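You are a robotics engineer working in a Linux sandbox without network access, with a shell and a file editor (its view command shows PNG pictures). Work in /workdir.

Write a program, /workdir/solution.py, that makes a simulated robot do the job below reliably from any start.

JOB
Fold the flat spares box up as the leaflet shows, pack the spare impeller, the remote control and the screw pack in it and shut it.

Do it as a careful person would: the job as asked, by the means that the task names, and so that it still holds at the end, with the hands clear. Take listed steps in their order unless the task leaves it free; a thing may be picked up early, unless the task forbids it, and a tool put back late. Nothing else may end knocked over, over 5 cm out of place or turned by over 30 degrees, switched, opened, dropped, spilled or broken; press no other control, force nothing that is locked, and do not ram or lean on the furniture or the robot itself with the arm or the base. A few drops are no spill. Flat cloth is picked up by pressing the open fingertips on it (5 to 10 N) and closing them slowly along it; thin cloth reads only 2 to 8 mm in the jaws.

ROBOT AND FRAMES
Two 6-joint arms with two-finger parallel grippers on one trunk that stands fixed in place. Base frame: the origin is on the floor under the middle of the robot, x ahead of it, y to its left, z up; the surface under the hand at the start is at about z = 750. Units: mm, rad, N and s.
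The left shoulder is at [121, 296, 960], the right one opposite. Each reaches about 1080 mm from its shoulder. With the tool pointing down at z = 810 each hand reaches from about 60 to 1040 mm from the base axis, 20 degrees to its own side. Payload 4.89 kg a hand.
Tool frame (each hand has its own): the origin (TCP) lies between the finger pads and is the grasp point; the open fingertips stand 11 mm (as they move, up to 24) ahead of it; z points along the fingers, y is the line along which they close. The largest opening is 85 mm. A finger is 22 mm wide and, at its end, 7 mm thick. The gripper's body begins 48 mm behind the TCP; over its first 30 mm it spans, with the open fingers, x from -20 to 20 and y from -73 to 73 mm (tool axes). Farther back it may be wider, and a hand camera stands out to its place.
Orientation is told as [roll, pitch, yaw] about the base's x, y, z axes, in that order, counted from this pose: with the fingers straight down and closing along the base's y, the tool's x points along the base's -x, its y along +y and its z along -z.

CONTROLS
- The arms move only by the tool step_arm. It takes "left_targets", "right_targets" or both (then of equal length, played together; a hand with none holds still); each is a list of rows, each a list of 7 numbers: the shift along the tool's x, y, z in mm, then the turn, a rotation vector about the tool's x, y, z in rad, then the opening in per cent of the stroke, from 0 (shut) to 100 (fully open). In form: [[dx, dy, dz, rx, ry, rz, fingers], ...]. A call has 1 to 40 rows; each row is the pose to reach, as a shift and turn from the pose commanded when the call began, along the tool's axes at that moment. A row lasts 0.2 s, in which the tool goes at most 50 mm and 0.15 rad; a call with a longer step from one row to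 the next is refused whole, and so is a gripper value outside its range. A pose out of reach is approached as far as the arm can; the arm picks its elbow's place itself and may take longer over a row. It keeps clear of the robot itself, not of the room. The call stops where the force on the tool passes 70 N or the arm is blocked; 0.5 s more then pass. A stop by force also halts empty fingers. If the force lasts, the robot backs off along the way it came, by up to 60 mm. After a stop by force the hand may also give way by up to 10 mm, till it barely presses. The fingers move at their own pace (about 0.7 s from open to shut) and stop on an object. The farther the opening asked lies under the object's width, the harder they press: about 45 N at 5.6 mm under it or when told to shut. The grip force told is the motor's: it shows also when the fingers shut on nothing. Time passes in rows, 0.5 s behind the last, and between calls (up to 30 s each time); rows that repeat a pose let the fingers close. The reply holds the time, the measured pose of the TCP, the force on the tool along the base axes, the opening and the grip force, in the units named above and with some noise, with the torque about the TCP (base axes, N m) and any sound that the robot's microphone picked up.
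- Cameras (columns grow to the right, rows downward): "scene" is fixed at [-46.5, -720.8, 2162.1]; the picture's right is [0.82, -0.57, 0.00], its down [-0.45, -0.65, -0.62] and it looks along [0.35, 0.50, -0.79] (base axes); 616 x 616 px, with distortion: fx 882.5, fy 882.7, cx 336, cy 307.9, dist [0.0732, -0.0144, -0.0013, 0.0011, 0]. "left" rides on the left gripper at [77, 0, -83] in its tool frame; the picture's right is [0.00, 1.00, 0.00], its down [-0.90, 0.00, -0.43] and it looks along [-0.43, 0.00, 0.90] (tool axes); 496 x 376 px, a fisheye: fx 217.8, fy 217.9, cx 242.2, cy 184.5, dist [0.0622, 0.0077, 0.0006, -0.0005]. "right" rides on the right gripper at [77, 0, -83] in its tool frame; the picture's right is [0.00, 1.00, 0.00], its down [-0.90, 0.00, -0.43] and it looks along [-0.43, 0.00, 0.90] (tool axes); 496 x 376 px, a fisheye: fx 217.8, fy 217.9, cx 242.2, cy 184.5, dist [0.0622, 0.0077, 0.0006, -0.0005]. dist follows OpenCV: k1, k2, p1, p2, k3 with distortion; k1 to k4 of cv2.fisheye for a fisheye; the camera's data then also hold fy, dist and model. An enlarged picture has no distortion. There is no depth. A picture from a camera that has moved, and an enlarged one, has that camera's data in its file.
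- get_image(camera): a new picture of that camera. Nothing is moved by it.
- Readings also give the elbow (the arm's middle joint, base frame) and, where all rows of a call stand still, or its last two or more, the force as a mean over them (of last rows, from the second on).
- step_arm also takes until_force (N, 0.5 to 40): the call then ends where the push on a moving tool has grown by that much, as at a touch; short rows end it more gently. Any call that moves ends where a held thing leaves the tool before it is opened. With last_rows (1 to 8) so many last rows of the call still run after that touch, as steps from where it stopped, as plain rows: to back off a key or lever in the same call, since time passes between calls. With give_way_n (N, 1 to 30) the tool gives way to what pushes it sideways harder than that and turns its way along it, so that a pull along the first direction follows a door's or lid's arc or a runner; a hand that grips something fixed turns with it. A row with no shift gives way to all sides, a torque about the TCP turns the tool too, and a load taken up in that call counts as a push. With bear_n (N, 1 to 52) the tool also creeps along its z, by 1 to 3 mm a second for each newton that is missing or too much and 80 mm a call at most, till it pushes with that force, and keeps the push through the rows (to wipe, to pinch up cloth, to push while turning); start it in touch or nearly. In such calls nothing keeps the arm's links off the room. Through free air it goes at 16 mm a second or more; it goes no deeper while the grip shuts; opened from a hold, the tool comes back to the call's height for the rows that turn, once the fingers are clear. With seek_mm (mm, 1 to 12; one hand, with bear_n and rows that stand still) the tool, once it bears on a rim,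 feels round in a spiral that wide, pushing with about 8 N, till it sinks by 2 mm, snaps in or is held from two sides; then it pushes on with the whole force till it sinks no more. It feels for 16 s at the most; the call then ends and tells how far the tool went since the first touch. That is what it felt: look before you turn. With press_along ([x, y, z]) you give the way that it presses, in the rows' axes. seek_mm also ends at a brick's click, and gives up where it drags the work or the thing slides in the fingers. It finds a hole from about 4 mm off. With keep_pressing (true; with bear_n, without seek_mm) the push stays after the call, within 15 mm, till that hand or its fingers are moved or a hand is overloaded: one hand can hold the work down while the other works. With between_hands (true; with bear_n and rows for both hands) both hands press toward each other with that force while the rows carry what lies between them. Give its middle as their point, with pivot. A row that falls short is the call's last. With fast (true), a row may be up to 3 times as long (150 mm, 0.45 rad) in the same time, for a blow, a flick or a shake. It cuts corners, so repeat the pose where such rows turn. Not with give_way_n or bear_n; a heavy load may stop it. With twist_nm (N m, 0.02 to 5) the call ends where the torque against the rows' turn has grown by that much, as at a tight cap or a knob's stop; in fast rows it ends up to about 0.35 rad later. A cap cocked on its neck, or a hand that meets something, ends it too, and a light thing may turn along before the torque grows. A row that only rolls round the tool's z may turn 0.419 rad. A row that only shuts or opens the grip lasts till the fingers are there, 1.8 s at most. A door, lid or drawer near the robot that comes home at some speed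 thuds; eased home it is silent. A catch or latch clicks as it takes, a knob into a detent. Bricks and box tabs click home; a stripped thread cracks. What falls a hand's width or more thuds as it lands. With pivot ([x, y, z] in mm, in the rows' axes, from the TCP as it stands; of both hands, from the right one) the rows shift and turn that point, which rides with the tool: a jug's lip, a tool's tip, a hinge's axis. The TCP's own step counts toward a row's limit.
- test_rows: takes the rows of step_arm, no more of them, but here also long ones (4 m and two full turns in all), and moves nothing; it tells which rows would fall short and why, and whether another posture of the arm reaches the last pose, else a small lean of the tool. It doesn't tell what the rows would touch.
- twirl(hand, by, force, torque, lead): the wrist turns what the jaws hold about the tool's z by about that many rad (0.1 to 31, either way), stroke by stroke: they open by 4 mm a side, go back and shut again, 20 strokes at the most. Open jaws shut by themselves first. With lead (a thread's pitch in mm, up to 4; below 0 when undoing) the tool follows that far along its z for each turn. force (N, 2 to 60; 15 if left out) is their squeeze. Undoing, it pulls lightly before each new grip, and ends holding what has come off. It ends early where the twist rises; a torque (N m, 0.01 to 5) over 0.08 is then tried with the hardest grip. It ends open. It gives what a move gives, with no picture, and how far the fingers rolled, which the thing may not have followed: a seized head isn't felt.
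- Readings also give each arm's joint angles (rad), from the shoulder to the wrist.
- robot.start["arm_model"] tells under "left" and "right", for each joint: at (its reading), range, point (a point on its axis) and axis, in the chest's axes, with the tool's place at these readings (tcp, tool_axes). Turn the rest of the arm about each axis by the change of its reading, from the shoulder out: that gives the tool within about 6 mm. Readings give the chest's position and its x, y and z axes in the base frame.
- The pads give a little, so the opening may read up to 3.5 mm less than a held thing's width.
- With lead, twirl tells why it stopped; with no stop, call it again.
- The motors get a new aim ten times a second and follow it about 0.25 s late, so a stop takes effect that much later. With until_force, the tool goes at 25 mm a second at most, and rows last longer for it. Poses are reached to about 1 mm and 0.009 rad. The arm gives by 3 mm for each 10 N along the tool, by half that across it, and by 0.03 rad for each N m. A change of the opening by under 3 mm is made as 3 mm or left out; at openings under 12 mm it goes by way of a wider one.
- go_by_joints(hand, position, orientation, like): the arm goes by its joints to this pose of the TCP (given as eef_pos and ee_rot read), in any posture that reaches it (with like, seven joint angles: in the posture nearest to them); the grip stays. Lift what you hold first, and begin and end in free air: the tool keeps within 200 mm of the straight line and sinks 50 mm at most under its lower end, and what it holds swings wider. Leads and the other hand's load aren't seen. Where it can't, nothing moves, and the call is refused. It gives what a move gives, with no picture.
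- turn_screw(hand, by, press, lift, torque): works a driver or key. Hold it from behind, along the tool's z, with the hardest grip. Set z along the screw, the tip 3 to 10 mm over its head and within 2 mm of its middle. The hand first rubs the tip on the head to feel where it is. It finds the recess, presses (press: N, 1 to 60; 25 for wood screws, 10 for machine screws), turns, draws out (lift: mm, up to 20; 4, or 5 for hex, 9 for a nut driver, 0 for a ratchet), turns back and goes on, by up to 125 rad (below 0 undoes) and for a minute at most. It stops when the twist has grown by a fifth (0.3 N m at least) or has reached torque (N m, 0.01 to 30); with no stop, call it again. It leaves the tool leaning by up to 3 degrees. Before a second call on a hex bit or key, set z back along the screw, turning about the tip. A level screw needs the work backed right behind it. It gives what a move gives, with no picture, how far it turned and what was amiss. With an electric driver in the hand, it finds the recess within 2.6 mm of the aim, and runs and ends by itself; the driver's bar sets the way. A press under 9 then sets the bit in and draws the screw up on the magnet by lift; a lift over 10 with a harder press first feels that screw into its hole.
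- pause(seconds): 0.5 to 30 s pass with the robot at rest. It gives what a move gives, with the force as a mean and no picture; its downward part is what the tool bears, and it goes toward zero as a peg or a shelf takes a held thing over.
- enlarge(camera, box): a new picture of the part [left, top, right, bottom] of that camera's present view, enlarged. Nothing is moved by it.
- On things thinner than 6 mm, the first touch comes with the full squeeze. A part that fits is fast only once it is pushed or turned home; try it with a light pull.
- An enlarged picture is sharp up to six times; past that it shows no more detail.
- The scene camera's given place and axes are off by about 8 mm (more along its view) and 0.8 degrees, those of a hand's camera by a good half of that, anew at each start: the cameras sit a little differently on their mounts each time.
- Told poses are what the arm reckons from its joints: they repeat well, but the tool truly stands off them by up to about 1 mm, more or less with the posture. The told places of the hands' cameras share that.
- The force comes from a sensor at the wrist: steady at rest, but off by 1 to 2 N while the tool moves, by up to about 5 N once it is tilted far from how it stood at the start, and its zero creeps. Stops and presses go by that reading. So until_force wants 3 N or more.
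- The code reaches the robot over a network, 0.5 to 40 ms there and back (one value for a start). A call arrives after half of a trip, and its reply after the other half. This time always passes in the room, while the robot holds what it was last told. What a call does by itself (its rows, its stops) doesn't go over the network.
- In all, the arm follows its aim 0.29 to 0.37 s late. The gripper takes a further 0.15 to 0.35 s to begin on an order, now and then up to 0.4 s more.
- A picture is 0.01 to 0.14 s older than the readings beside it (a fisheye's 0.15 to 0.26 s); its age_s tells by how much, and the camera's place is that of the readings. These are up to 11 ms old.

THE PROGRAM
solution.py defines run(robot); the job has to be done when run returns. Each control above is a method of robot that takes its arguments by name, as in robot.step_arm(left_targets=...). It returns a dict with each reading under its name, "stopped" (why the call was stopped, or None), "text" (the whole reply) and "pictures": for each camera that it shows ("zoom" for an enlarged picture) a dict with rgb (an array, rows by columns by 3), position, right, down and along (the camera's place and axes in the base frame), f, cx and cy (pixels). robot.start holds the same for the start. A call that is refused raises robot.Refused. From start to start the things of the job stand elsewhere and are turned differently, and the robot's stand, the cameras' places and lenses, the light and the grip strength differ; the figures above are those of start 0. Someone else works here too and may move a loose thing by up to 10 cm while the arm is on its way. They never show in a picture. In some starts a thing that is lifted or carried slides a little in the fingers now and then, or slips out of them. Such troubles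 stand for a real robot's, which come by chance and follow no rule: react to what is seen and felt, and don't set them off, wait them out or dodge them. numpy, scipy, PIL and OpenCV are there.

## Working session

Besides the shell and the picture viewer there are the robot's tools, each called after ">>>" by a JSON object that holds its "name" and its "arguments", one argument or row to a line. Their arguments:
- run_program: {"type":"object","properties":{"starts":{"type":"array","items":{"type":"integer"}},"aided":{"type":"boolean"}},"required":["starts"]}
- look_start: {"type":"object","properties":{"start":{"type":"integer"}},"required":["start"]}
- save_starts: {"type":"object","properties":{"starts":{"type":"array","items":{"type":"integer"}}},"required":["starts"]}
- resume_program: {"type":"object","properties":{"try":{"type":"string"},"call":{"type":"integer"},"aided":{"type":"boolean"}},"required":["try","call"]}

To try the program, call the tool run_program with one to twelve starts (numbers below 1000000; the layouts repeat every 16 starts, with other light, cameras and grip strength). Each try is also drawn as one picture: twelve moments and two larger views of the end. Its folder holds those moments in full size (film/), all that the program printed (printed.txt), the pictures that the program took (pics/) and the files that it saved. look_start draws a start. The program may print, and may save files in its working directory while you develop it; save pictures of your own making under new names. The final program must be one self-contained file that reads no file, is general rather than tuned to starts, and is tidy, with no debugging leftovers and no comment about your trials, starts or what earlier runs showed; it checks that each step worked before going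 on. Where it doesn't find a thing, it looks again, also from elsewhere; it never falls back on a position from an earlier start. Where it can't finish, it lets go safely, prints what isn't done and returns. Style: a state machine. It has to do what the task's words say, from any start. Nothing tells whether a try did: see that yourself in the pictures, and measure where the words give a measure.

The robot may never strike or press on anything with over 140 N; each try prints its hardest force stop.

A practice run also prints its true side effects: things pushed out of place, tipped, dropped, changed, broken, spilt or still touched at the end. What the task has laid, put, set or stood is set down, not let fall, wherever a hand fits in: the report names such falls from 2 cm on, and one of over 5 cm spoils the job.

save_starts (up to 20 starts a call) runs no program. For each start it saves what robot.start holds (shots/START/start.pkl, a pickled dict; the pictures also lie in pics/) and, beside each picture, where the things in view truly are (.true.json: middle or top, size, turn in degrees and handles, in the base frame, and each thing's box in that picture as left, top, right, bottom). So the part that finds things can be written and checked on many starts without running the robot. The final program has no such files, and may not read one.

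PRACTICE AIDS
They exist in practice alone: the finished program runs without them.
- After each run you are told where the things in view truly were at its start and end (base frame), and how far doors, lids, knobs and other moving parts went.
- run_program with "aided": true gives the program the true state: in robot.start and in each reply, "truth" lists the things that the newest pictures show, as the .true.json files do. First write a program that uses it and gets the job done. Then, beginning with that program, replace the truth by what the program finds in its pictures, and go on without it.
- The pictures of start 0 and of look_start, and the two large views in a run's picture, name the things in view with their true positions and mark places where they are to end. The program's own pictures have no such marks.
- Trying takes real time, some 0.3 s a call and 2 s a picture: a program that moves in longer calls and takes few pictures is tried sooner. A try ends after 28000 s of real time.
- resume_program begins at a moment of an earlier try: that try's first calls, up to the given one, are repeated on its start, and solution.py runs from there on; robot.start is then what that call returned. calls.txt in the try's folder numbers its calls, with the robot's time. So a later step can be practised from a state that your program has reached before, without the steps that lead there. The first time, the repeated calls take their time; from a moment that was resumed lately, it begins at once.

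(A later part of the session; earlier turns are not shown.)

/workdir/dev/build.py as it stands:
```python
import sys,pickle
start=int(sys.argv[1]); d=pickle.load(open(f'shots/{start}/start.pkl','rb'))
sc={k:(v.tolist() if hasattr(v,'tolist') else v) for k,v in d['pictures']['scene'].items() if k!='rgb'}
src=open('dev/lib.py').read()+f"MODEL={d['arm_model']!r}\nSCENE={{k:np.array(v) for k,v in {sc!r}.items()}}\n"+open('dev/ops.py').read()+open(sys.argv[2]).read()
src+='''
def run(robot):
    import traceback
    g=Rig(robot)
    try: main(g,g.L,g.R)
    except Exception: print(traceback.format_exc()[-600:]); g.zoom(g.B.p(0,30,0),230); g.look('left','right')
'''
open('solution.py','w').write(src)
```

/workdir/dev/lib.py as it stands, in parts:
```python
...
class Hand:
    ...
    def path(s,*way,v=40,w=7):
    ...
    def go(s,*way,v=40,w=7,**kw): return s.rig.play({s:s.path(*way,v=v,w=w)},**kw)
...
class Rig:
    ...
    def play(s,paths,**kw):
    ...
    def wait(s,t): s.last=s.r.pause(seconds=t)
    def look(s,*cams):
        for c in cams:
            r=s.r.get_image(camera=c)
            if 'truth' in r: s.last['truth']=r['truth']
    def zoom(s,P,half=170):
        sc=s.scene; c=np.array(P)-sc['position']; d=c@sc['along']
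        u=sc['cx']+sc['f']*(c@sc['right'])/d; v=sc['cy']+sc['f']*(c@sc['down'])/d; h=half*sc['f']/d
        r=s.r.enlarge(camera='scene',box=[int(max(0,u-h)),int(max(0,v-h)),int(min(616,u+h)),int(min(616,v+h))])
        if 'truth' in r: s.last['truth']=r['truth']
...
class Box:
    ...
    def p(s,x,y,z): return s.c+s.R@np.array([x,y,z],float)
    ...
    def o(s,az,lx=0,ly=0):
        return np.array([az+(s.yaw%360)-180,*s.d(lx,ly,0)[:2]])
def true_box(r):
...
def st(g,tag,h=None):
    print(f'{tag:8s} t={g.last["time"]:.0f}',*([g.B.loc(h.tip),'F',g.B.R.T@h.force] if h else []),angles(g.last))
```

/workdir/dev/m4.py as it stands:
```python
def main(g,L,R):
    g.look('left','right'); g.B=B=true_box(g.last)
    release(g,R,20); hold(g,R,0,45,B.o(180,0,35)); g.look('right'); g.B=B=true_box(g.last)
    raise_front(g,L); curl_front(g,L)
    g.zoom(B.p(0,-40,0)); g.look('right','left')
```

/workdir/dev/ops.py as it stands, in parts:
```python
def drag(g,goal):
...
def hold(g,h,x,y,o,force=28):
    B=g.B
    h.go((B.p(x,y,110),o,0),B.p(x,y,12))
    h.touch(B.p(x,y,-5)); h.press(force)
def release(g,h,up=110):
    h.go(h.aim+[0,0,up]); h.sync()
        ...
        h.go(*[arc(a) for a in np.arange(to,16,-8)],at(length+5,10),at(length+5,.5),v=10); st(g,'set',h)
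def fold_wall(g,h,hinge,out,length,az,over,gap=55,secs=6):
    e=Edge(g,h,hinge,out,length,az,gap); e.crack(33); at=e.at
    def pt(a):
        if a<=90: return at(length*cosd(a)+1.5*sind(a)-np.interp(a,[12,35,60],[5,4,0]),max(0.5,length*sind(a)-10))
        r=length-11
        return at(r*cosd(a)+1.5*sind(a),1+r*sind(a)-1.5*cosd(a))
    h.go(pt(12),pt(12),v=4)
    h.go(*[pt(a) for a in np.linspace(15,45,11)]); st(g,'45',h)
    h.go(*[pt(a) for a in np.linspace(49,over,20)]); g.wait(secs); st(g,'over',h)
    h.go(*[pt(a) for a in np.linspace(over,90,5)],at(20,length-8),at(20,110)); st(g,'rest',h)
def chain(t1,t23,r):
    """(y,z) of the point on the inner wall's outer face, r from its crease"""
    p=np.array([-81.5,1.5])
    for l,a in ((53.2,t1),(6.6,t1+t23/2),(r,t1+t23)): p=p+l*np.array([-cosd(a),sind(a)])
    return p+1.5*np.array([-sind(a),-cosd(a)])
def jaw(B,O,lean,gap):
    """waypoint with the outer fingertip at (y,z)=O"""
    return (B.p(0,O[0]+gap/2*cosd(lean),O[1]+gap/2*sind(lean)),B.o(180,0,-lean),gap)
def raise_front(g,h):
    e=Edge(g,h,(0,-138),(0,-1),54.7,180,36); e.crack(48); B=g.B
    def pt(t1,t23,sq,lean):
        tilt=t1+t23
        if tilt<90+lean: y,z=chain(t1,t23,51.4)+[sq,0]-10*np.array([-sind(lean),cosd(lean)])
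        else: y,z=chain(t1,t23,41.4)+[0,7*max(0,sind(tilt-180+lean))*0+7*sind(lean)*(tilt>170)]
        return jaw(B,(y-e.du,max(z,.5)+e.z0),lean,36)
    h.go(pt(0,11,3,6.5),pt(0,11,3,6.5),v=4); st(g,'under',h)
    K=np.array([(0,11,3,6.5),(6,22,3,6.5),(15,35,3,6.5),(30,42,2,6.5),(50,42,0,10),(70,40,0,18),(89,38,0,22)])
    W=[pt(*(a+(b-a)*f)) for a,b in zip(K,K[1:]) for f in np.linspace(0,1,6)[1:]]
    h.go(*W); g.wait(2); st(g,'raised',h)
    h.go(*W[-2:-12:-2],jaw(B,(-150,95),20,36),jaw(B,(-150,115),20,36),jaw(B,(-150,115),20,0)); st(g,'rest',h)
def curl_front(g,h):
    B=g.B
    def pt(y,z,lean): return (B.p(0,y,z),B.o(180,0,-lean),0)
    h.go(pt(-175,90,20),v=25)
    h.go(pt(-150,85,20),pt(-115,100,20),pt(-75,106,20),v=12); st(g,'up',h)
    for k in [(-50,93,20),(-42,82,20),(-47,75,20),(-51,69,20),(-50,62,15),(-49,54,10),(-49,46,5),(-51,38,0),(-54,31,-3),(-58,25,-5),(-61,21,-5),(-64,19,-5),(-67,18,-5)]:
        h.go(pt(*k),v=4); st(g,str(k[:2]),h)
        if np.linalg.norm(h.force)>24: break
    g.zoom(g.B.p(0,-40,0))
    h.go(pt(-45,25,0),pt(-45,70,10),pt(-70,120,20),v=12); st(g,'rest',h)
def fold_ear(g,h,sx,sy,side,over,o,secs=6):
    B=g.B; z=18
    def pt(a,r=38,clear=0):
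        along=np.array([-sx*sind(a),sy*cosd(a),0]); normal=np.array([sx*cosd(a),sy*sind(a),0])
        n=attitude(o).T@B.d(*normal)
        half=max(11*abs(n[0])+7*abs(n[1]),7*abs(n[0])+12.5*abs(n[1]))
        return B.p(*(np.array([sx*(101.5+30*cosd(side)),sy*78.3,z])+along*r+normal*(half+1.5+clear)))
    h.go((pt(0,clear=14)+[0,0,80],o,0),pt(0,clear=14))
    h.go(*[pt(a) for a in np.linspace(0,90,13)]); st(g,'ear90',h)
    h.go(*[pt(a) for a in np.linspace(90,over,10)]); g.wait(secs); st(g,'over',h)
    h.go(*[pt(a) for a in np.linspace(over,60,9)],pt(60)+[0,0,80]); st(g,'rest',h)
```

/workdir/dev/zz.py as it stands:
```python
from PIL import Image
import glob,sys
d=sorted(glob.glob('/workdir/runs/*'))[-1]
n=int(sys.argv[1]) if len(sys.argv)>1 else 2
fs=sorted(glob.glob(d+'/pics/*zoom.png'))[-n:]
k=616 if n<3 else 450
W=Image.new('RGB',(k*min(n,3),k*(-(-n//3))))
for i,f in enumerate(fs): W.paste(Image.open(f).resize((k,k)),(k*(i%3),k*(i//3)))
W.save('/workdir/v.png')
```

>>> {"name": "resume_program", "arguments": {
  "try": "019_start3",
  "call": 68,
  "aided": true
}}

```text
start 3: the program ran to its end; ended at 195 s after 31 calls; force stops 1, the hardest at 78 N; side effects: kit box is still touched; kit box inner is still touched; picture: runs/022_start3/film.png
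truly, at the start (base frame, mm): flat spares box middle [619.0, 110.0, 751.0], turned 156.0 degrees; spare impeller middle [980.0, 269.0, 760.0], turned -56.0 degrees; flat spares box inside top [618.0, 108.0, 753.0], turned 156.0 degrees; remote control middle [641.0, 405.0, 758.0], turned -117.0 degrees; screw pack middle [742.0, 425.0, 760.0], turned 108.0 degrees; flat spares box right front ear middle [545.0, 260.0, 751.0], turned to -0.0 degrees (shut 90.0, open 0.0); flat spares box lid middle [533.0, -83.0, 751.0], turned to 0.0 degrees (shut 90.0, open 0.0); flat spares box back wall middle [575.0, 11.0, 751.0], turned to -0.0 degrees (shut 90.0, open 0.0); flat spares box left lid wing middle [639.0, -134.0, 751.0], turned to 0.0 degrees (shut 90.0, open 0.0); flat spares box right lid wing middle [425.0, -39.0, 751.0], turned to 0.0 degrees (shut 90.0, open 0.0); flat spares box left back ear middle [692.0, -40.0, 751.0], turned to 0.0 degrees (shut 90.0, open 0.0); flat spares box lid flap middle [493.0, -173.0, 751.0], turned to 0.0 degrees (shut 90.0, open 0.0); flat spares box right back ear middle [458.0, 64.0, 751.0], turned to 0.0 degrees (shut 90.0, open 0.0); flat spares box inner wall middle [687.0, 263.0, 751.0], turned to -0.0 degrees (shut 90.0, open 0.0); flat spares box wall top middle [675.0, 236.0, 751.0], turned to -0.0 degrees (shut 90.0, open 0.0); flat spares box front wall middle [663.0, 209.0, 751.0], turned to -0.0 degrees (shut 90.0, open 0.0)
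truly, at the end (base frame, mm): flat spares box middle [621.0, -119.0, 751.0], turned -179.0 degrees; spare impeller middle [980.0, 269.0, 760.0], turned -56.0 degrees; flat spares box inside top [621.0, -120.0, 753.0], turned -179.0 degrees; remote control middle [641.0, 405.0, 758.0], turned -117.0 degrees; screw pack middle [742.0, 425.0, 760.0], turned 108.0 degrees; flat spares box inner wall middle [619.0, -70.0, 813.0], turned to 55.5 degrees (shut 90.0, open 0.0); flat spares box wall top middle [619.0, -43.0, 807.0], turned to 24.1 degrees (shut 90.0, open 0.0); flat spares box back wall middle [623.0, -227.0, 752.0], turned to 0.0 degrees (shut 90.0, open 0.0); flat spares box front wall middle [619.0, -39.0, 778.0], turned to 94.5 degrees (shut 90.0, open 0.0); flat spares box left front ear middle [700.0, -49.0, 784.0], turned to 110.9 degrees (shut 90.0, open 0.0); flat spares box right front ear middle [538.0, -53.0, 784.0], turned to 110.9 degrees (shut 90.0, open 0.0); flat spares box left back ear middle [731.0, -223.0, 777.0], turned to 0.0 degrees (shut 90.0, open 0.0); flat spares box right back ear middle [516.0, -229.0, 777.0], turned to 0.0 degrees (shut 90.0, open 0.0); flat spares box left side middle [728.0, -116.0, 777.0], turned to 76.9 degrees (shut 90.0, open 0.0); flat spares box right side middle [513.0, -121.0, 777.0], turned to 76.9 degrees (shut 90.0, open 0.0); flat spares box lid middle [626.0, -330.0, 752.0], turned to -0.0 degrees (shut 90.0, open 0.0)
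truly, parts that move: flat spares box right front ear turns from 90 (shut) to 0 (open) degrees: -0 at the start, -0 to 110.9 on the way, 110.9 at the end; flat spares box lid turns from 90 (shut) to 0 (open) degrees: 0 at the start, 0 to 0 on the way, -0 at the end; flat spares box back wall turns from 90 (shut) to 0 (open) degrees: -0 at the start, -0 to -0 on the way, 0 at the end; flat spares box left lid wing turns from 90 (shut) to 0 (open) degrees: 0 at the start, 0 to 0 on the way, 0 at the end; flat spares box right lid wing turns from 90 (shut) to 0 (open) degrees: 0 at the start, 0 to 0 on the way, 0 at the end; flat spares box left back ear turns from 90 (shut) to 0 (open) degrees: 0 at the start, 0 to 0 on the way, 0 at the end; flat spares box lid flap turns from 90 (shut) to 0 (open) degrees: 0 at the start, 0 to 0 on the way, 0 at the end; flat spares box right back ear turns from 90 (shut) to 0 (open) degrees: 0 at the start, 0 to 0 on the way, 0 at the end
```

```bash
cd /workdir; d=$(ls -d runs/* | tail -1); grep -v near $d/log.txt | sed 's/box(.*//' ; python3 dev/zz.py
```

```text
z0 0.4 du -0.2 t=160 [  -1.2 -172.3    1.8] F [  1.5 -15.    1.9] lfe=82 ls=74 rfe=82 rs=73 wt=1 
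crack    t=165 [  -1.4 -156.4   40. ] F [  2.7 -10.9   5.3] iw=28 lfe=82 ls=74 rfe=82 rs=73 wt=18 
set      t=167 [  -0.1 -179.4    3.1] F [ 1.4 -0.   1.7] iw=7 lfe=82 ls=74 rfe=82 rs=73 wt=1 
under    t=168 [  -0.8 -171.1    2.5] F [ 0.7 -5.8  0.9] iw=7 lfe=82 ls=74 rfe=82 rs=73 wt=3 
raised   t=178 [ -1.1 -39.7 102.2] F [ 0.8 -1.1 -0.6] fw=91 iw=19 lfe=94 ls=74 rfe=94 rs=73 wt=12 
rest     t=180 [  -1.1 -149.7  114.7] F [ 1.4  1.  -1.5] fw=48 iw=12 lfe=82 ls=74 rfe=82 rs=73 wt=6 
up       t=184 [ -0.8 -74.7 105.8] F [ 1.5 -0.2 -1. ] fw=86 iw=14 lfe=88 ls=74 rfe=88 rs=73 wt=8 
(-50, 93) t=187 [ -1.4 -49.8  93.5] F [ 0.6 -1.3  1.7] fw=94 iw=22 lfe=104 ls=74 rfe=104 rs=73 wt=15 
(-42, 82) t=188 [ -1.2 -42.   83.6] F [ 1.  -0.   3.5] fw=95 iw=29 lfe=106 ls=74 rfe=106 rs=73 wt=22 
(-47, 75) t=189 [ -1.6 -46.   77.5] F [1.1 0.6 4.9] fw=94 iw=32 lfe=106 ls=74 rfe=105 rs=73 wt=24 
(-51, 69) t=190 [ -1.4 -49.1  72.2] F [2.1 1.3 7.4] fw=94 iw=35 lfe=106 ls=74 rfe=106 rs=74 wt=26 
(-50, 62) t=191 [ -1.6 -48.9  68.9] F [ 2.1  0.1 12.7] fw=95 iw=42 lfe=108 ls=75 rfe=108 rs=75 wt=26 
(-49, 54) t=193 [ -1.6 -48.   66. ] F [ 4.1 -3.  23.4] fw=95 iw=49 lfe=109 ls=76 rfe=109 rs=76 wt=24 
(-49, 46) t=194 [ -1.6 -47.7  64.4] F [ 6.4 -4.2 37.4] fw=95 iw=54 lfe=110 ls=76 rfe=110 rs=76 wt=23 
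   ! stopped in row 3 (left hand): the force on the tool passed its limit at 78 N (the readings are from after the stop); the commanded pose is now the measured one
in curl_front
    h.go(pt(-45,25,0),pt(-45,70,10),pt(-70,120,20),v=12); st(g,'rest',h)
    ~~~~^^^^^^^^^^^^^^^^^^^^^^^^^^^^^^^^^^^^^^^^^^^^^^^^
  File "solution.py", line 89, in go
    def go(s,*way,v=40,w=7,**kw): return s.rig.play({s:s.path(*way,v=v,w=w)},**kw)
                                         ~~~~~~~~~~^^^^^^^^^^^^^^^^^^^^^^^^^^^^^^^
  File "solution.py", line 123, in play
    if s.last['stopped'] and 'as was asked' not in s.last['stopped']: raise RuntimeError('stop')
                                                                      ^^^^^^^^^^^^^^^^^^^^^^^^^^
RuntimeError: stop
```

```bash
cd /workdir; cat runs/009_start8/log.txt 2>/dev/null | cut -c1-150 | tail -22 || cat runs/009_start8/printed.txt | tail -22 | cut -c1-150
```

```text
  75    [-118.2   41. ] F [-3.9  1.1  2.1] ls=74 box[628.0, 76.0, 751.0] 96.0 t0
    rel [-160.3    9.6] F [-0.  -0.3  0.2] ls=35 box[628.0, 76.0, 751.0] 96.0 t0
  90    [-104.5   43.8] F [-2.7 -0.6  0.4] ls=89 box[628.0, 76.0, 751.0] 96.0 t0
    rel [-160.5    9.9] F [0.7 0.3 0.4] ls=43 box[628.0, 76.0, 751.0] 96.0 t0
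    10s [-160.3   10. ] F [0.9 0.1 0.2] ls=43 box[628.0, 76.0, 751.0] 96.0 t0
  105   [-93.6  43. ] F [-3.5  0.4  0.5] ls=103 box[628.0, 76.0, 751.0] 96.0 t0
    rel [-160.     9.8] F [0.8 0.  0.1] ls=51 box[628.0, 76.0, 751.0] 96.0 t0
  120   [-82.8  39.5] F [-4.2 -0.5  0.1] ls=118 box[628.0, 76.0, 751.0] 96.0 t0
    rel [-160.5    9.7] F [0.7 0.1 0.8] ls=59 box[628.0, 76.0, 751.0] 96.0 t0
  hold  [-81.9  39.2] F [-2.6 -0.8  0.6] ls=120 box[628.0, 76.0, 751.0] 96.0 t0
    rel [-160.7    9.9] F [ 0.8 -0.5  1. ] ls=70 box[628.0, 76.0, 751.0] 96.0 t0
  135   [-73.   33.1] F [-3.6  1.   2.7] ls=134 box[628.0, 76.0, 751.0] 96.0 t0
    rel [-160.5   10.1] F [0.3 0.1 0.3] ls=74 box[628.0, 76.0, 751.0] 96.0 t0
    10s [-160.2   10.1] F [0.5 0.  0.1] ls=74 box[628.0, 76.0, 751.0] 96.0 t0
  150   [-68.1  28.4] F [-9.2  0.9  9. ] lbe=-15 lfe=-15 ls=143 box[628.0, 76.0, 751.0] 96.0 t0
    rel [-160.    10.3] F [0.9 0.1 0.7] lbe=-4 lfe=-4 ls=78 box[628.0, 76.0, 751.0] 96.0 t0
  165   [-64.6  23.5] F [-12.6   5.3  20.8] lbe=-37 lfe=-37 ls=150 box[628.0, 76.0, 751.0] 96.0 t0
    rel [-160.2    9.3] F [0.9 0.5 1. ] lbe=-28 lfe=-28 ls=83 box[628.0, 76.0, 751.0] 96.0 t0
    30s [-160.1    9.7] F [0.8 0.5 1.2] lbe=-28 lfe=-28 ls=83 box[628.0, 76.0, 751.0] 96.0 t0
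```

```bash
cd /workdir
python3 - <<'E'
s=open('dev/ops.py').read()
a=s.index("def curl_front("); b=s.index("def fold_ear(")
s=s[:a]+'''def curl_front(g,h):
    B=g.B
    def pt(y,z,lean=0): return (B.p(0,y,z),B.o(90,0,-lean),0)
    h.go(pt(-178,100),v=25)
    h.go(pt(-155,84),pt(-120,97),pt(-80,100),pt(-55,97),pt(-38,95),v=10); st(g,'up',h)
    K=[(-46,94)]+[chain(85,t,51.4) for t in (60,72,84,95)]+[chain(t1,t,r)+[11,0] for t1,t,r in ((86,108,40),(87,120,39),(88,135,38),(89,150,37),(90,165,36),(90,180,36))]
    K+=[K[-1]+[-3,0],K[-1]+[-6,0]]; F0=h.force
    for i,k in enumerate(K):
        h.go(pt(*k),v=3); st(g,str(np.round(k)),h)
        if np.linalg.norm(h.force-F0)>18: break
    g.zoom(g.B.p(0,-40,0))
    if i>9: h.go(pt(-45,25),pt(-45,70),pt(-70,120),v=12)
    else: h.go(*[pt(*k) for k in K[i::-1]],pt(-80,110),v=12)
    st(g,'rest',h)
'''+s[b:]
s=s.replace("jaw(B,(-150,115),20,36),jaw(B,(-150,115),20,0))","jaw(B,(-170,115),20,36),jaw(B,(-170,115),20,0))")
open('dev/ops.py','w').write(s)
E
python3 dev/build.py 3 dev/m4.py; python3 dev/dry.py 3 r
```

```text
time 59.39999999999998
```

>>> {"name": "resume_program", "arguments": {
  "try": "019_start3",
  "call": 68,
  "aided": true
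}}

```text
start 3: the program ran to its end; ended at 199 s after 30 calls; force stops 0; side effects: kit box is still touched; picture: runs/023_start3/film.png
truly, at the start (base frame, mm): flat spares box middle [619.0, 110.0, 751.0], turned 156.0 degrees; spare impeller middle [980.0, 269.0, 760.0], turned -56.0 degrees; flat spares box inside top [618.0, 108.0, 753.0], turned 156.0 degrees; remote control middle [641.0, 405.0, 758.0], turned -117.0 degrees; screw pack middle [742.0, 425.0, 760.0], turned 108.0 degrees; flat spares box right front ear middle [545.0, 260.0, 751.0], turned to -0.0 degrees (shut 90.0, open 0.0); flat spares box lid middle [533.0, -83.0, 751.0], turned to 0.0 degrees (shut 90.0, open 0.0); flat spares box back wall middle [575.0, 11.0, 751.0], turned to -0.0 degrees (shut 90.0, open 0.0); flat spares box left lid wing middle [639.0, -134.0, 751.0], turned to 0.0 degrees (shut 90.0, open 0.0); flat spares box right lid wing middle [425.0, -39.0, 751.0], turned to 0.0 degrees (shut 90.0, open 0.0); flat spares box left back ear middle [692.0, -40.0, 751.0], turned to 0.0 degrees (shut 90.0, open 0.0); flat spares box lid flap middle [493.0, -173.0, 751.0], turned to 0.0 degrees (shut 90.0, open 0.0); flat spares box right back ear middle [458.0, 64.0, 751.0], turned to 0.0 degrees (shut 90.0, open 0.0); flat spares box inner wall middle [687.0, 263.0, 751.0], turned to -0.0 degrees (shut 90.0, open 0.0); flat spares box wall top middle [675.0, 236.0, 751.0], turned to -0.0 degrees (shut 90.0, open 0.0); flat spares box front wall middle [663.0, 209.0, 751.0], turned to -0.0 degrees (shut 90.0, open 0.0)
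truly, at the end (base frame, mm): flat spares box middle [621.0, -119.0, 751.0], turned -179.0 degrees; spare impeller middle [980.0, 269.0, 760.0], turned -56.0 degrees; flat spares box inside top [621.0, -120.0, 753.0], turned -179.0 degrees; remote control middle [641.0, 405.0, 758.0], turned -117.0 degrees; screw pack middle [742.0, 425.0, 760.0], turned 108.0 degrees; flat spares box back wall middle [623.0, -227.0, 751.0], turned to 0.0 degrees (shut 90.0, open 0.0); flat spares box inner wall middle [618.0, -4.0, 825.0], turned to 35.4 degrees (shut 90.0, open 0.0); flat spares box wall top middle [618.0, -2.0, 796.0], turned to 9.5 degrees (shut 90.0, open 0.0); flat spares box front wall middle [618.0, -20.0, 772.0], turned to 51.6 degrees (shut 90.0, open 0.0); flat spares box left back ear middle [730.0, -223.0, 777.0], turned to 0.0 degrees (shut 90.0, open 0.0); flat spares box right back ear middle [516.0, -229.0, 777.0], turned to 0.0 degrees (shut 90.0, open 0.0); flat spares box left side middle [728.0, -116.0, 778.0], turned to 77.7 degrees (shut 90.0, open 0.0); flat spares box right side middle [513.0, -121.0, 778.0], turned to 77.3 degrees (shut 90.0, open 0.0); flat spares box left front ear middle [697.0, -34.0, 784.0], turned to 81.7 degrees (shut 90.0, open 0.0); flat spares box right front ear middle [539.0, -38.0, 784.0], turned to 82.1 degrees (shut 90.0, open 0.0); flat spares box lid middle [626.0, -330.0, 751.0], turned to -0.0 degrees (shut 90.0, open 0.0)
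truly, parts that move: flat spares box right front ear turns from 90 (shut) to 0 (open) degrees: -0 at the start, -0 to 106.8 on the way, 82.1 at the end; flat spares box lid turns from 90 (shut) to 0 (open) degrees: 0 at the start, 0 to 0 on the way, -0 at the end; flat spares box back wall turns from 90 (shut) to 0 (open) degrees: -0 at the start, -0 to -0 on the way, 0 at the end; flat spares box left lid wing turns from 90 (shut) to 0 (open) degrees: 0 at the start, 0 to 0 on the way, 0 at the end; flat spares box right lid wing turns from 90 (shut) to 0 (open) degrees: 0 at the start, 0 to 0 on the way, 0 at the end; flat spares box left back ear turns from 90 (shut) to 0 (open) degrees: 0 at the start, 0 to 0 on the way, 0 at the end; flat spares box lid flap turns from 90 (shut) to 0 (open) degrees: 0 at the start, 0 to 0 on the way, 0 at the end; flat spares box right back ear turns from 90 (shut) to 0 (open) degrees: 0 at the start, 0 to 0 on the way, 0 at the end
```

```bash
cd /workdir; d=$(ls -d runs/* | tail -1); grep -v near $d/log.txt | sed 's/box(.*//' | tail -n +5; python3 dev/zz.py
```

```text
raised   t=178 [ -0.5 -40.4 103.1] F [ 2.5 -1.  -0.5] fw=91 iw=17 lfe=93 ls=74 rfe=94 rs=73 wt=14 
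rest     t=181 [   0.1 -170.1  114.6] F [ 1.6  1.  -1.3] fw=48 iw=10 lfe=82 ls=74 rfe=82 rs=73 wt=7 
up       t=188 [ -0.2 -38.9  96.5] F [-0.3 -1.2  2.2] fw=95 iw=22 lfe=108 ls=74 rfe=107 rs=73 wt=19 
[-46  94] t=189 [ -0.3 -44.8  98.4] F [1.6 1.6 5.8] fw=91 iw=23 lfe=96 ls=74 rfe=96 rs=73 wt=19 
[-42.  91.] t=190 [ -0.2 -41.2  94.6] F [1.8 1.1 5.8] fw=90 iw=27 lfe=96 ls=74 rfe=97 rs=73 wt=22 
[-36.  82.] t=192 [ -0.2 -35.1  85.2] F [2.5 1.  5.4] fw=90 iw=38 lfe=97 ls=74 rfe=98 rs=74 wt=25 
[-32.  71.] t=193 [ -0.4 -31.   75.6] F [2.1 2.6 7.9] fw=90 iw=54 lfe=98 ls=75 rfe=99 rs=75 wt=20 
[-30.  61.] t=194 [ -0.7 -27.5  68.8] F [ 4.   4.7 12.7] fw=92 iw=64 lfe=102 ls=76 rfe=102 rs=76 wt=15 
[-30.  51.] t=196 [ -0.6 -26.7  62.9] F [ 2.3  5.9 20.8] fw=93 iw=72 lfe=103 ls=77 rfe=104 rs=77 wt=13 
rest     t=199 [ -0.7 -80.1 110.4] F [ 0.1  0.6 -0.4] fw=52 iw=35 lfe=82 ls=78 rfe=82 rs=77 wt=10 
```

```bash
cd /workdir
python3 - <<'E'
s=open('dev/ops.py').read()
s=s.replace("def fold_wall(g,h,hinge,out,length,az,over,gap=55,secs=6):","def fold_wall(g,h,hinge,out,length,az,over,gap=40,secs=7):")
s=s.replace("(70,40,0,18),(89,38,0,22)","(70,40,0,18),(86,38,0,22)")
s=s.replace("K=[(-46,94)]+[chain(85,t,51.4) for t in (60,72,84,95)]","K=[(-48,94)]+[chain(83,t,51.4) for t in (62,74,86,97)]")
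open('dev/ops.py','w').write(s)
E
cat > dev/m1.py <<'E'
def sides(g,L,R):
    B=g.B
    g.play({L:L.path((B.p(0,-120,130),(135,0,0))),R:R.path((B.p(0,200,130),(270,0,0)))})
    for sx in (-1,1):
        hold(g,L,-sx*60,-25,B.o(180,0,-28))
        g.look('left'); g.B=B=true_box(g.last)
        R.go(B.p(sx*135,200,130))
        fold_wall(g,R,(sx*101.5,20),(sx,0),53.2,270,156)
        R.go(B.p(sx*100,200,130))
        release(g,L)
    L.go((B.p(-120,-130,130),(180,0,0)))
def front(g,L,R):
    hold(g,R,0,45,g.B.o(180,0,35))
    g.look('right'); g.B=B=true_box(g.last)
    for sx in (-1,1): fold_ear(g,L,sx,-1,87,140,B.o(180))
    raise_front(g,L); curl_front(g,L)
def main(g,L,R):
    drag(g,Box([620,-120],180))
    sides(g,L,R); front(g,L,R)
    g.zoom(g.B.p(0,0,0)); g.look('right','left')
E
python3 dev/build.py 3 dev/m1.py; python3 dev/dry.py 3
```

```text
time 172.00000000000014
```

>>> {"name": "resume_program", "arguments": {
  "try": "017_start3",
  "call": 12,
  "aided": true
}}

```text
start 3: the program ran to its end; ended at 202 s after 81 calls; force stops 0; side effects: kit box is still touched; picture: runs/024_start3/film.png
truly, at the start (base frame, mm): flat spares box middle [619.0, 110.0, 751.0], turned 156.0 degrees; spare impeller middle [980.0, 269.0, 760.0], turned -56.0 degrees; flat spares box inside top [618.0, 108.0, 753.0], turned 156.0 degrees; remote control middle [641.0, 405.0, 758.0], turned -117.0 degrees; screw pack middle [742.0, 425.0, 760.0], turned 108.0 degrees; flat spares box right front ear middle [545.0, 260.0, 751.0], turned to -0.0 degrees (shut 90.0, open 0.0); flat spares box lid middle [533.0, -83.0, 751.0], turned to 0.0 degrees (shut 90.0, open 0.0); flat spares box back wall middle [575.0, 11.0, 751.0], turned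 to -0.0 degrees (shut 90.0, open 0.0); flat spares box left lid wing middle [639.0, -134.0, 751.0], turned to 0.0 degrees (shut 90.0, open 0.0); flat spares box right lid wing middle [425.0, -39.0, 751.0], turned to 0.0 degrees (shut 90.0, open 0.0); flat spares box left back ear middle [692.0, -40.0, 751.0], turned to 0.0 degrees (shut 90.0, open 0.0); flat spares box lid flap middle [493.0, -173.0, 751.0], turned to 0.0 degrees (shut 90.0, open 0.0); flat spares box right back ear middle [458.0, 64.0, 751.0], turned to 0.0 degrees (shut 90.0, open 0.0); flat spares box inner wall middle [687.0, 263.0, 751.0], turned to -0.0 degrees (shut 90.0, open 0.0); flat spares box wall top middle [675.0, 236.0, 751.0], turned to -0.0 degrees (shut 90.0, open 0.0); flat spares box front wall middle [663.0, 209.0, 751.0], turned to -0.0 degrees (shut 90.0, open 0.0)
truly, at the end (base frame, mm): flat spares box middle [620.0, -118.0, 751.0], turned -179.0 degrees; spare impeller middle [980.0, 269.0, 760.0], turned -56.0 degrees; flat spares box inside top [620.0, -120.0, 753.0], turned -179.0 degrees; remote control middle [641.0, 405.0, 758.0], turned -117.0 degrees; screw pack middle [742.0, 425.0, 760.0], turned 108.0 degrees; flat spares box back wall middle [623.0, -227.0, 751.0], turned to 0.0 degrees (shut 90.0, open 0.0); flat spares box inner wall middle [618.0, -12.0, 821.0], turned to 59.4 degrees (shut 90.0, open 0.0); flat spares box wall top middle [617.0, -1.0, 795.0], turned to 9.7 degrees (shut 90.0, open 0.0); flat spares box front wall middle [618.0, -20.0, 772.0], turned to 49.6 degrees (shut 90.0, open 0.0); flat spares box right back ear middle [512.0, -228.0, 777.0], turned to -12.6 degrees (shut 90.0, open 0.0); flat spares box right side middle [516.0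, -121.0, 778.0], turned to 84.1 degrees (shut 90.0, open 0.0); flat spares box left side middle [724.0, -116.0, 778.0], turned to 84.0 degrees (shut 90.0, open 0.0); flat spares box left back ear middle [733.0, -223.0, 777.0], turned to -12.5 degrees (shut 90.0, open 0.0); flat spares box left front ear middle [694.0, -34.0, 781.0], turned to 82.2 degrees (shut 90.0, open 0.0); flat spares box right front ear middle [543.0, -38.0, 781.0], turned to 82.2 degrees (shut 90.0, open 0.0); flat spares box lid middle [625.0, -330.0, 751.0], turned to -0.0 degrees (shut 90.0, open 0.0)
truly, parts that move: flat spares box right front ear turns from 90 (shut) to 0 (open) degrees: -0 at the start, -27.9 to 137.7 on the way, 82.2 at the end; flat spares box lid turns from 90 (shut) to 0 (open) degrees: 0 at the start, 0 to 0 on the way, -0 at the end; flat spares box back wall turns from 90 (shut) to 0 (open) degrees: -0 at the start, -0 to -0 on the way, 0 at the end; flat spares box left lid wing turns from 90 (shut) to 0 (open) degrees: 0 at the start, 0 to 0 on the way, -0 at the end; flat spares box right lid wing turns from 90 (shut) to 0 (open) degrees: 0 at the start, 0 to 0 on the way, 0 at the end; flat spares box left back ear turns from 90 (shut) to 0 (open) degrees: 0 at the start, -27.9 to 0 on the way, -12.5 at the end; flat spares box lid flap turns from 90 (shut) to 0 (open) degrees: 0 at the start, 0 to 0 on the way, 0 at the end; flat spares box right back ear turns from 90 (shut) to 0 (open) degrees: 0 at the start, -27.9 to 0 on the way, -12.6 at the end
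```

```bash
cd /workdir; d=$(ls -d runs/* | tail -1); grep -v -E '^(set|45|crack|z0|under)' $d/log.txt | sed 's/box(.*//' ; python3 dev/zz.py
```

```text
drag     t=21  
over     t=61 [-45.8  20.1  27.2] F [-4.  -0.3 10.4] lbe=-28 lfe=-28 ls=147 
rest     t=64 [-100.9   20.6  112.5] F [-0.7 -1.   0.1] lbe=-13 lfe=-13 ls=86 
over     t=104 [43.3 20.3 26.7] F [5.5 0.  9.9] lbe=-13 lfe=-13 ls=86 rbe=-28 rfe=-28 rs=147 
rest     t=106 [100.9  20.9 113.4] F [ 1.3 -0.2 -0.7] lbe=-13 lfe=-13 ls=86 rbe=-13 rfe=-13 rs=86 
ear90    t=123 [-65.7 -92.1  18.2] F [-0.4 -1.2 -0.2] lbe=-13 lfe=91 ls=91 rbe=-13 rfe=-13 rs=86 wt=1 
over     t=132 [-68.2 -59.1  17.8] F [ 0.2 -0.1  0.3] lbe=-13 lfe=140 ls=85 rbe=-13 rfe=-13 rs=86 wt=1 
rest     t=135 [ -78.9 -111.7   98. ] F [-0.1  0.4  0. ] lbe=-12 lfe=82 ls=82 rbe=-13 rs=86 wt=1 
ear90    t=140 [ 63.8 -92.6  17.8] F [ 0.1 -0.5  0.4] lbe=-12 lfe=82 ls=82 rbe=-13 rfe=89 rs=92 wt=1 
over     t=150 [ 66.1 -59.3  18.2] F [-0.9 -0.3  0.2] lbe=-12 lfe=82 ls=82 rbe=-13 rfe=138 rs=85 wt=1 
rest     t=152 [  77.2 -111.7   98.2] F [-0.2  0.6 -0.3] lbe=-12 lfe=82 ls=82 rbe=-13 rfe=80 rs=82 wt=1 
raised   t=176 [ -1.5 -44.4 103.6] F [ 1.4 -0.4  0. ] fw=88 iw=20 lbe=-12 lfe=89 ls=81 rbe=-13 rfe=89 rs=81 wt=12 
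rest     t=179 [  -1.6 -169.2  114.9] F [ 1.4  0.9 -1.5] fw=46 iw=12 lbe=-12 lfe=82 ls=81 rbe=-13 rfe=80 rs=81 wt=5 
up       t=187 [ -1.7 -37.4  96.2] F [-0.1 -1.6  2.7] fw=92 iw=27 lbe=-12 lfe=103 ls=81 rbe=-13 rfe=102 rs=80 wt=18 
[-48  94] t=188 [ -1.5 -45.7  97.2] F [1.5 1.8 6. ] fw=85 iw=31 lbe=-12 lfe=89 ls=81 rbe=-13 rfe=88 rs=80 wt=19 
[-44.  91.] t=189 [ -1.7 -42.2  94. ] F [1.3 1.1 5.3] fw=85 iw=34 lbe=-12 lfe=89 ls=81 rbe=-13 rfe=88 rs=80 wt=20 
[-38.  81.] t=191 [ -1.7 -36.3  84.4] F [2.1 1.2 4.6] fw=84 iw=46 lbe=-12 lfe=88 ls=81 rbe=-13 rfe=88 rs=80 wt=22 
[-34.  71.] t=192 [ -1.8 -32.8  72.8] F [-1.3  0.9  3.3] fw=84 iw=61 lbe=-12 lfe=88 ls=81 rbe=-13 rfe=88 rs=80 wt=22 
[-32.  61.] t=194 [ -1.7 -30.8  62.7] F [-0.8  1.   3. ] fw=84 iw=73 lbe=-12 lfe=88 ls=81 rbe=-13 rfe=88 rs=80 wt=22 
[-30.  51.] t=195 [ -1.6 -28.5  54.1] F [-0.6  1.8  7.2] fw=87 iw=84 lbe=-12 lfe=89 ls=81 rbe=-13 rfe=91 rs=80 wt=19 
[-32.  42.] t=196 [ -1.7 -29.9  45.1] F [1.1 5.2 4.8] fw=88 iw=98 lbe=-12 lfe=89 ls=82 rbe=-13 rfe=89 rs=82 wt=17 
[-38.  33.] t=198 [ -1.6 -32.5  37.8] F [1.2 9.2 7.9] fw=89 iw=106 lbe=-12 lfe=89 ls=83 rbe=-13 rfe=89 rs=83 wt=19 
[-45.  26.] t=199 [ -1.8 -35.7  32.6] F [-0.4 17.8 10.2] fw=89 iw=110 lbe=-12 lfe=89 ls=84 rbe=-13 rfe=89 rs=84 wt=23 
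rest     t=202 [ -1.7 -79.9 110.4] F [ 0.1  0.3 -0.3] fw=50 iw=59 lbe=-12 lfe=82 ls=84 rbe=-13 rfe=82 rs=84 wt=10 
```

```bash
cd /workdir; python3 - <<'E'
s=open('dev/ops.py').read()
s=s.replace("h.go(*[pt(a) for a in np.linspace(over,60,9)],pt(60)+[0,0,80]); st(g,'rest',h)","h.go(*[pt(a,r) for a,r in zip(np.linspace(over,92,12),np.linspace(38,62,12))],pt(88,78),pt(80,80)+[0,0,80]); st(g,'rest',h)")
s=s.replace("((86,108,40),(87,120,39),(88,135,38),(89,150,37),(90,165,36),(90,180,36))","((88,108,39),(89,120,37),(90,135,35),(90,150,34),(90,165,34),(90,180,35))")
s=s.replace("h.force-F0)>18","h.force-F0)>24")
open('dev/ops.py','w').write(s)
E
cat > dev/m5.py <<'E'
def main(g,L,R):
    g.look('scene','left','right'); g.B=true_box(g.last)
    front(g,L,R)
    g.zoom(g.B.p(0,0,0)); g.look('right','left')
E
python3 - <<'E'
s=open('/workdir/dev/m1.py').read(); a=s.index('def main')
open('/workdir/dev/steps.py','w').write(s[:a]); open('/workdir/dev/m1.py','w').write(s[a:])
s=open('/workdir/dev/build.py').read().replace("open('dev/ops.py').read()","open('dev/ops.py').read()+open('dev/steps.py').read()"); open('/workdir/dev/build.py','w').write(s)
E
python3 dev/build.py 3 dev/m5.py; python3 dev/dry.py 3 r; awk '$2>104 && $2<118' runs/024_start3/calls.txt
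```

```text
time 92.69999999999999
50 105.8 s step_arm
51 107.5 s step_arm
52 108.7 s step_arm
53 110.1 s step_arm
54 115.0 s step_arm
55 116.7 s step_arm
56 117.7 s step_arm
57 117.7 s get_image
```

>>> {"name": "resume_program", "arguments": {
  "try": "024_start3",
  "call": 53,
  "aided": true
}}

```text
start 3: the program ran to its end; ended at 208 s after 47 calls; force stops 0; side effects: kit box is still touched; picture: runs/025_start3/film.png
truly, at the start (base frame, mm): flat spares box middle [619.0, 110.0, 751.0], turned 156.0 degrees; spare impeller middle [980.0, 269.0, 760.0], turned -56.0 degrees; flat spares box inside top [618.0, 108.0, 753.0], turned 156.0 degrees; remote control middle [641.0, 405.0, 758.0], turned -117.0 degrees; screw pack middle [742.0, 425.0, 760.0], turned 108.0 degrees; flat spares box right front ear middle [545.0, 260.0, 751.0], turned to -0.0 degrees (shut 90.0, open 0.0); flat spares box lid middle [533.0, -83.0, 751.0], turned to 0.0 degrees (shut 90.0, open 0.0); flat spares box back wall middle [575.0, 11.0, 751.0], turned to -0.0 degrees (shut 90.0, open 0.0); flat spares box left lid wing middle [639.0, -134.0, 751.0], turned to 0.0 degrees (shut 90.0, open 0.0); flat spares box right lid wing middle [425.0, -39.0, 751.0], turned to 0.0 degrees (shut 90.0, open 0.0); flat spares box left back ear middle [692.0, -40.0, 751.0], turned to 0.0 degrees (shut 90.0, open 0.0); flat spares box lid flap middle [493.0, -173.0, 751.0], turned to 0.0 degrees (shut 90.0, open 0.0); flat spares box right back ear middle [458.0, 64.0, 751.0], turned to 0.0 degrees (shut 90.0, open 0.0); flat spares box inner wall middle [687.0, 263.0, 751.0], turned to -0.0 degrees (shut 90.0, open 0.0); flat spares box wall top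 middle [675.0, 236.0, 751.0], turned to -0.0 degrees (shut 90.0, open 0.0); flat spares box front wall middle [663.0, 209.0, 751.0], turned to -0.0 degrees (shut 90.0, open 0.0)
truly, at the end (base frame, mm): flat spares box middle [627.0, -130.0, 751.0], turned 175.0 degrees; spare impeller middle [980.0, 269.0, 760.0], turned -56.0 degrees; flat spares box inside top [627.0, -132.0, 753.0], turned 175.0 degrees; remote control middle [641.0, 405.0, 758.0], turned -117.0 degrees; screw pack middle [742.0, 425.0, 760.0], turned 108.0 degrees; flat spares box back wall middle [617.0, -238.0, 752.0], turned to 0.0 degrees (shut 90.0, open 0.0); flat spares box left side middle [729.0, -140.0, 778.0], turned to 86.5 degrees (shut 90.0, open 0.0); flat spares box right side middle [521.0, -121.0, 778.0], turned to 79.0 degrees (shut 90.0, open 0.0); flat spares box left back ear middle [726.0, -247.0, 778.0], turned to -12.5 degrees (shut 90.0, open 0.0); flat spares box right back ear middle [504.0, -226.0, 776.0], turned to -12.6 degrees (shut 90.0, open 0.0); flat spares box right front ear middle [556.0, -45.0, 783.0], turned to 88.8 degrees (shut 90.0, open 0.0); flat spares box front wall middle [637.0, -23.0, 752.0], turned to 0.1 degrees (shut 90.0, open 0.0); flat spares box left front ear middle [714.0, -43.0, 779.0], turned to 54.6 degrees (shut 90.0, open 0.0); flat spares box wall top middle [639.0, 7.0, 752.0], turned to 2.4 degrees (shut 90.0, open 0.0); flat spares box lid middle [607.0, -341.0, 752.0], turned to -0.0 degrees (shut 90.0, open 0.0); flat spares box inner wall middle [642.0, 36.0, 753.0], turned to 1.1 degrees (shut 90.0, open 0.0)
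truly, parts that move: flat spares box right front ear turns from 90 (shut) to 0 (open) degrees: -0 at the start, -27.9 to 151.5 on the way, 88.8 at the end; flat spares box lid turns from 90 (shut) to 0 (open) degrees: 0 at the start, -0.1 to 0 on the way, -0 at the end; flat spares box back wall turns from 90 (shut) to 0 (open) degrees: -0 at the start, -0 to -0 on the way, 0 at the end; flat spares box left lid wing turns from 90 (shut) to 0 (open) degrees: 0 at the start, 0 to 0 on the way, 0 at the end; flat spares box right lid wing turns from 90 (shut) to 0 (open) degrees: 0 at the start, 0 to 0 on the way, 0 at the end; flat spares box left back ear turns from 90 (shut) to 0 (open) degrees: 0 at the start, -27.9 to 0 on the way, -12.5 at the end; flat spares box lid flap turns from 90 (shut) to 0 (open) degrees: 0 at the start, 0 to 0 on the way, 0 at the end; flat spares box right back ear turns from 90 (shut) to 0 (open) degrees: 0 at the start, -27.9 to 0 on the way, -12.6 at the end
```

```bash
cd /workdir; d=$(ls -d runs/* | tail -1); grep -v -E '^(set|45|crack|z0|under|ear90)' $d/log.txt | sed 's/box(.*//; s/[lr]be=[-0-9]* //g' ; python3 dev/zz.py
```

```text
over     t=132 [-71.2 -66.8  18.4] F [ -4.6 -20.5   3.3] lfe=94 ls=94 rfe=-13 rs=86 wt=1 
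rest     t=136 [ -26.7 -107.1   98.1] F [ 0.1  0.4 -0.4] lfe=55 ls=87 rfe=-13 rs=86 wt=1 
over     t=150 [ 66.6 -59.1  17.7] F [-0.7 -0.5  0.1] lfe=55 ls=87 rfe=151 rs=78 wt=1 
rest     t=154 [  27.  -107.    97.5] F [ 0.   0.4 -0.8] lfe=55 ls=87 rfe=89 rs=79 wt=1 
raised   t=178 [ -1.  -40.2 103.4] F [ 1.4  0.4 -1.4] iw=1 lfe=55 ls=87 rfe=89 rs=79 wt=2 
rest     t=181 [  -0.5 -170.   115.2] F [ 1.6  0.7 -1.6] iw=1 lfe=55 ls=87 rfe=89 rs=79 wt=2 
up       t=189 [ -1.  -39.   95.2] F [-0.  -0.1  0.2] iw=1 lfe=55 ls=87 rfe=89 rs=79 wt=2 
[-48  94] t=190 [ -1.1 -48.7  95. ] F [-0.4  0.3 -0.4] iw=1 lfe=55 ls=87 rfe=89 rs=79 wt=2 
[-44.  91.] t=191 [ -1.1 -44.5  91.4] F [-0.2  0.1 -0.2] iw=1 lfe=55 ls=87 rfe=89 rs=79 wt=2 
[-38.  81.] t=193 [ -1.3 -38.1  82.6] F [ 0.3  0.1 -0.4] iw=1 lfe=55 ls=87 rfe=89 rs=79 wt=2 
[-34.  71.] t=194 [ -1.  -34.6  71.6] F [-0.1  0.3  0. ] iw=1 lfe=55 ls=87 rfe=89 rs=79 wt=2 
[-32.  61.] t=195 [ -1.4 -32.5  61.2] F [ 0.   0.2 -0.2] iw=1 lfe=55 ls=87 rfe=89 rs=79 wt=2 
[-29.  49.] t=197 [ -1.1 -29.6  50.1] F [ 0.1 -0.   0.2] iw=1 lfe=55 ls=87 rfe=89 rs=79 wt=2 
[-33.  41.] t=198 [ -1.1 -32.9  41.8] F [ 0.   0.2 -0.2] iw=1 lfe=55 ls=87 rfe=89 rs=79 wt=2 
[-39.  34.] t=200 [ -1.3 -39.   33.4] F [ 0.4  0.3 -0.2] iw=1 lfe=55 ls=87 rfe=89 rs=79 wt=2 
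[-46.  28.] t=201 [ -1.  -45.6  28.5] F [ 0.2  0.4 -0.2] iw=1 lfe=55 ls=87 rfe=89 rs=79 wt=2 
[-54.  23.] t=202 [ -1.1 -53.9  22.9] F [ 0.1  0.1 -0.1] iw=1 lfe=55 ls=87 rfe=89 rs=79 wt=2 
[-62.  20.] t=204 [ -1.3 -62.2  20. ] F [-0.1  0.4 -0.1] iw=1 lfe=55 ls=86 rfe=89 rs=79 wt=2 
[-65.  20.] t=205 [ -0.8 -65.3  20.4] F [-0.1  0.2 -0.5] iw=1 lfe=55 ls=86 rfe=89 rs=79 wt=2 
[-68.  20.] t=205 [ -1.4 -68.7  19.8] F [ 0.   0.6 -0.3] iw=1 lfe=55 ls=86 rfe=89 rs=79 wt=2 
rest     t=208 [ -0.4 -70.2 120. ] F [ 0.1  0.4 -0.6] iw=1 lfe=55 ls=86 rfe=89 rs=79 wt=2 
```

```bash
cd /workdir
python3 - <<'E'
s=open('dev/ops.py').read()
a=s.index("    h.go((pt(0,clear=14)+[0,0,80],o,0)"); 
s=s[:a]+'''    h.go((pt(-12,46,12)+[0,0,80],o,0),pt(-12,46,12))
    def arc(a): return pt(a,np.interp(a,[40,110],[46,34]))
    h.go(*[arc(a) for a in np.linspace(-12,90,14)]); st(g,'ear90',h)
    h.go(*[arc(a) for a in np.linspace(90,over,10)]); g.wait(secs); st(g,'over',h)
    h.go(*[arc(a) for a in np.linspace(over,65,9)],arc(65)+[0,0,80]); st(g,'rest',h)
def nudge(g,h,sx,y,o):
    B=g.B
    h.go((B.p(sx*135,y,95),o,0),B.p(sx*135,y,44),B.p(sx*122,y,44))
    h.go(B.p(sx*113.5,y,44),None,None,v=4); st(g,'nudge',h)
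    h.go(B.p(sx*124,y,44),v=2); h.go(B.p(sx*130,y,44),B.p(sx*130,y,130)); st(g,'rest',h)
'''
open('dev/ops.py','w').write(s)
s=open('dev/steps.py').read()
s=s.replace("    raise_front(g,L); curl_front(g,L)","    raise_front(g,L)\n    for sx in (1,-1): nudge(g,L,sx,-55,B.o(180))\n    L.go(B.p(-100,-170,130)); curl_front(g,L)")
open('dev/steps.py','w').write(s)
E
python3 dev/build.py 3 dev/m5.py; python3 dev/dry.py 3 r
```

```text
time 105.99999999999997
```

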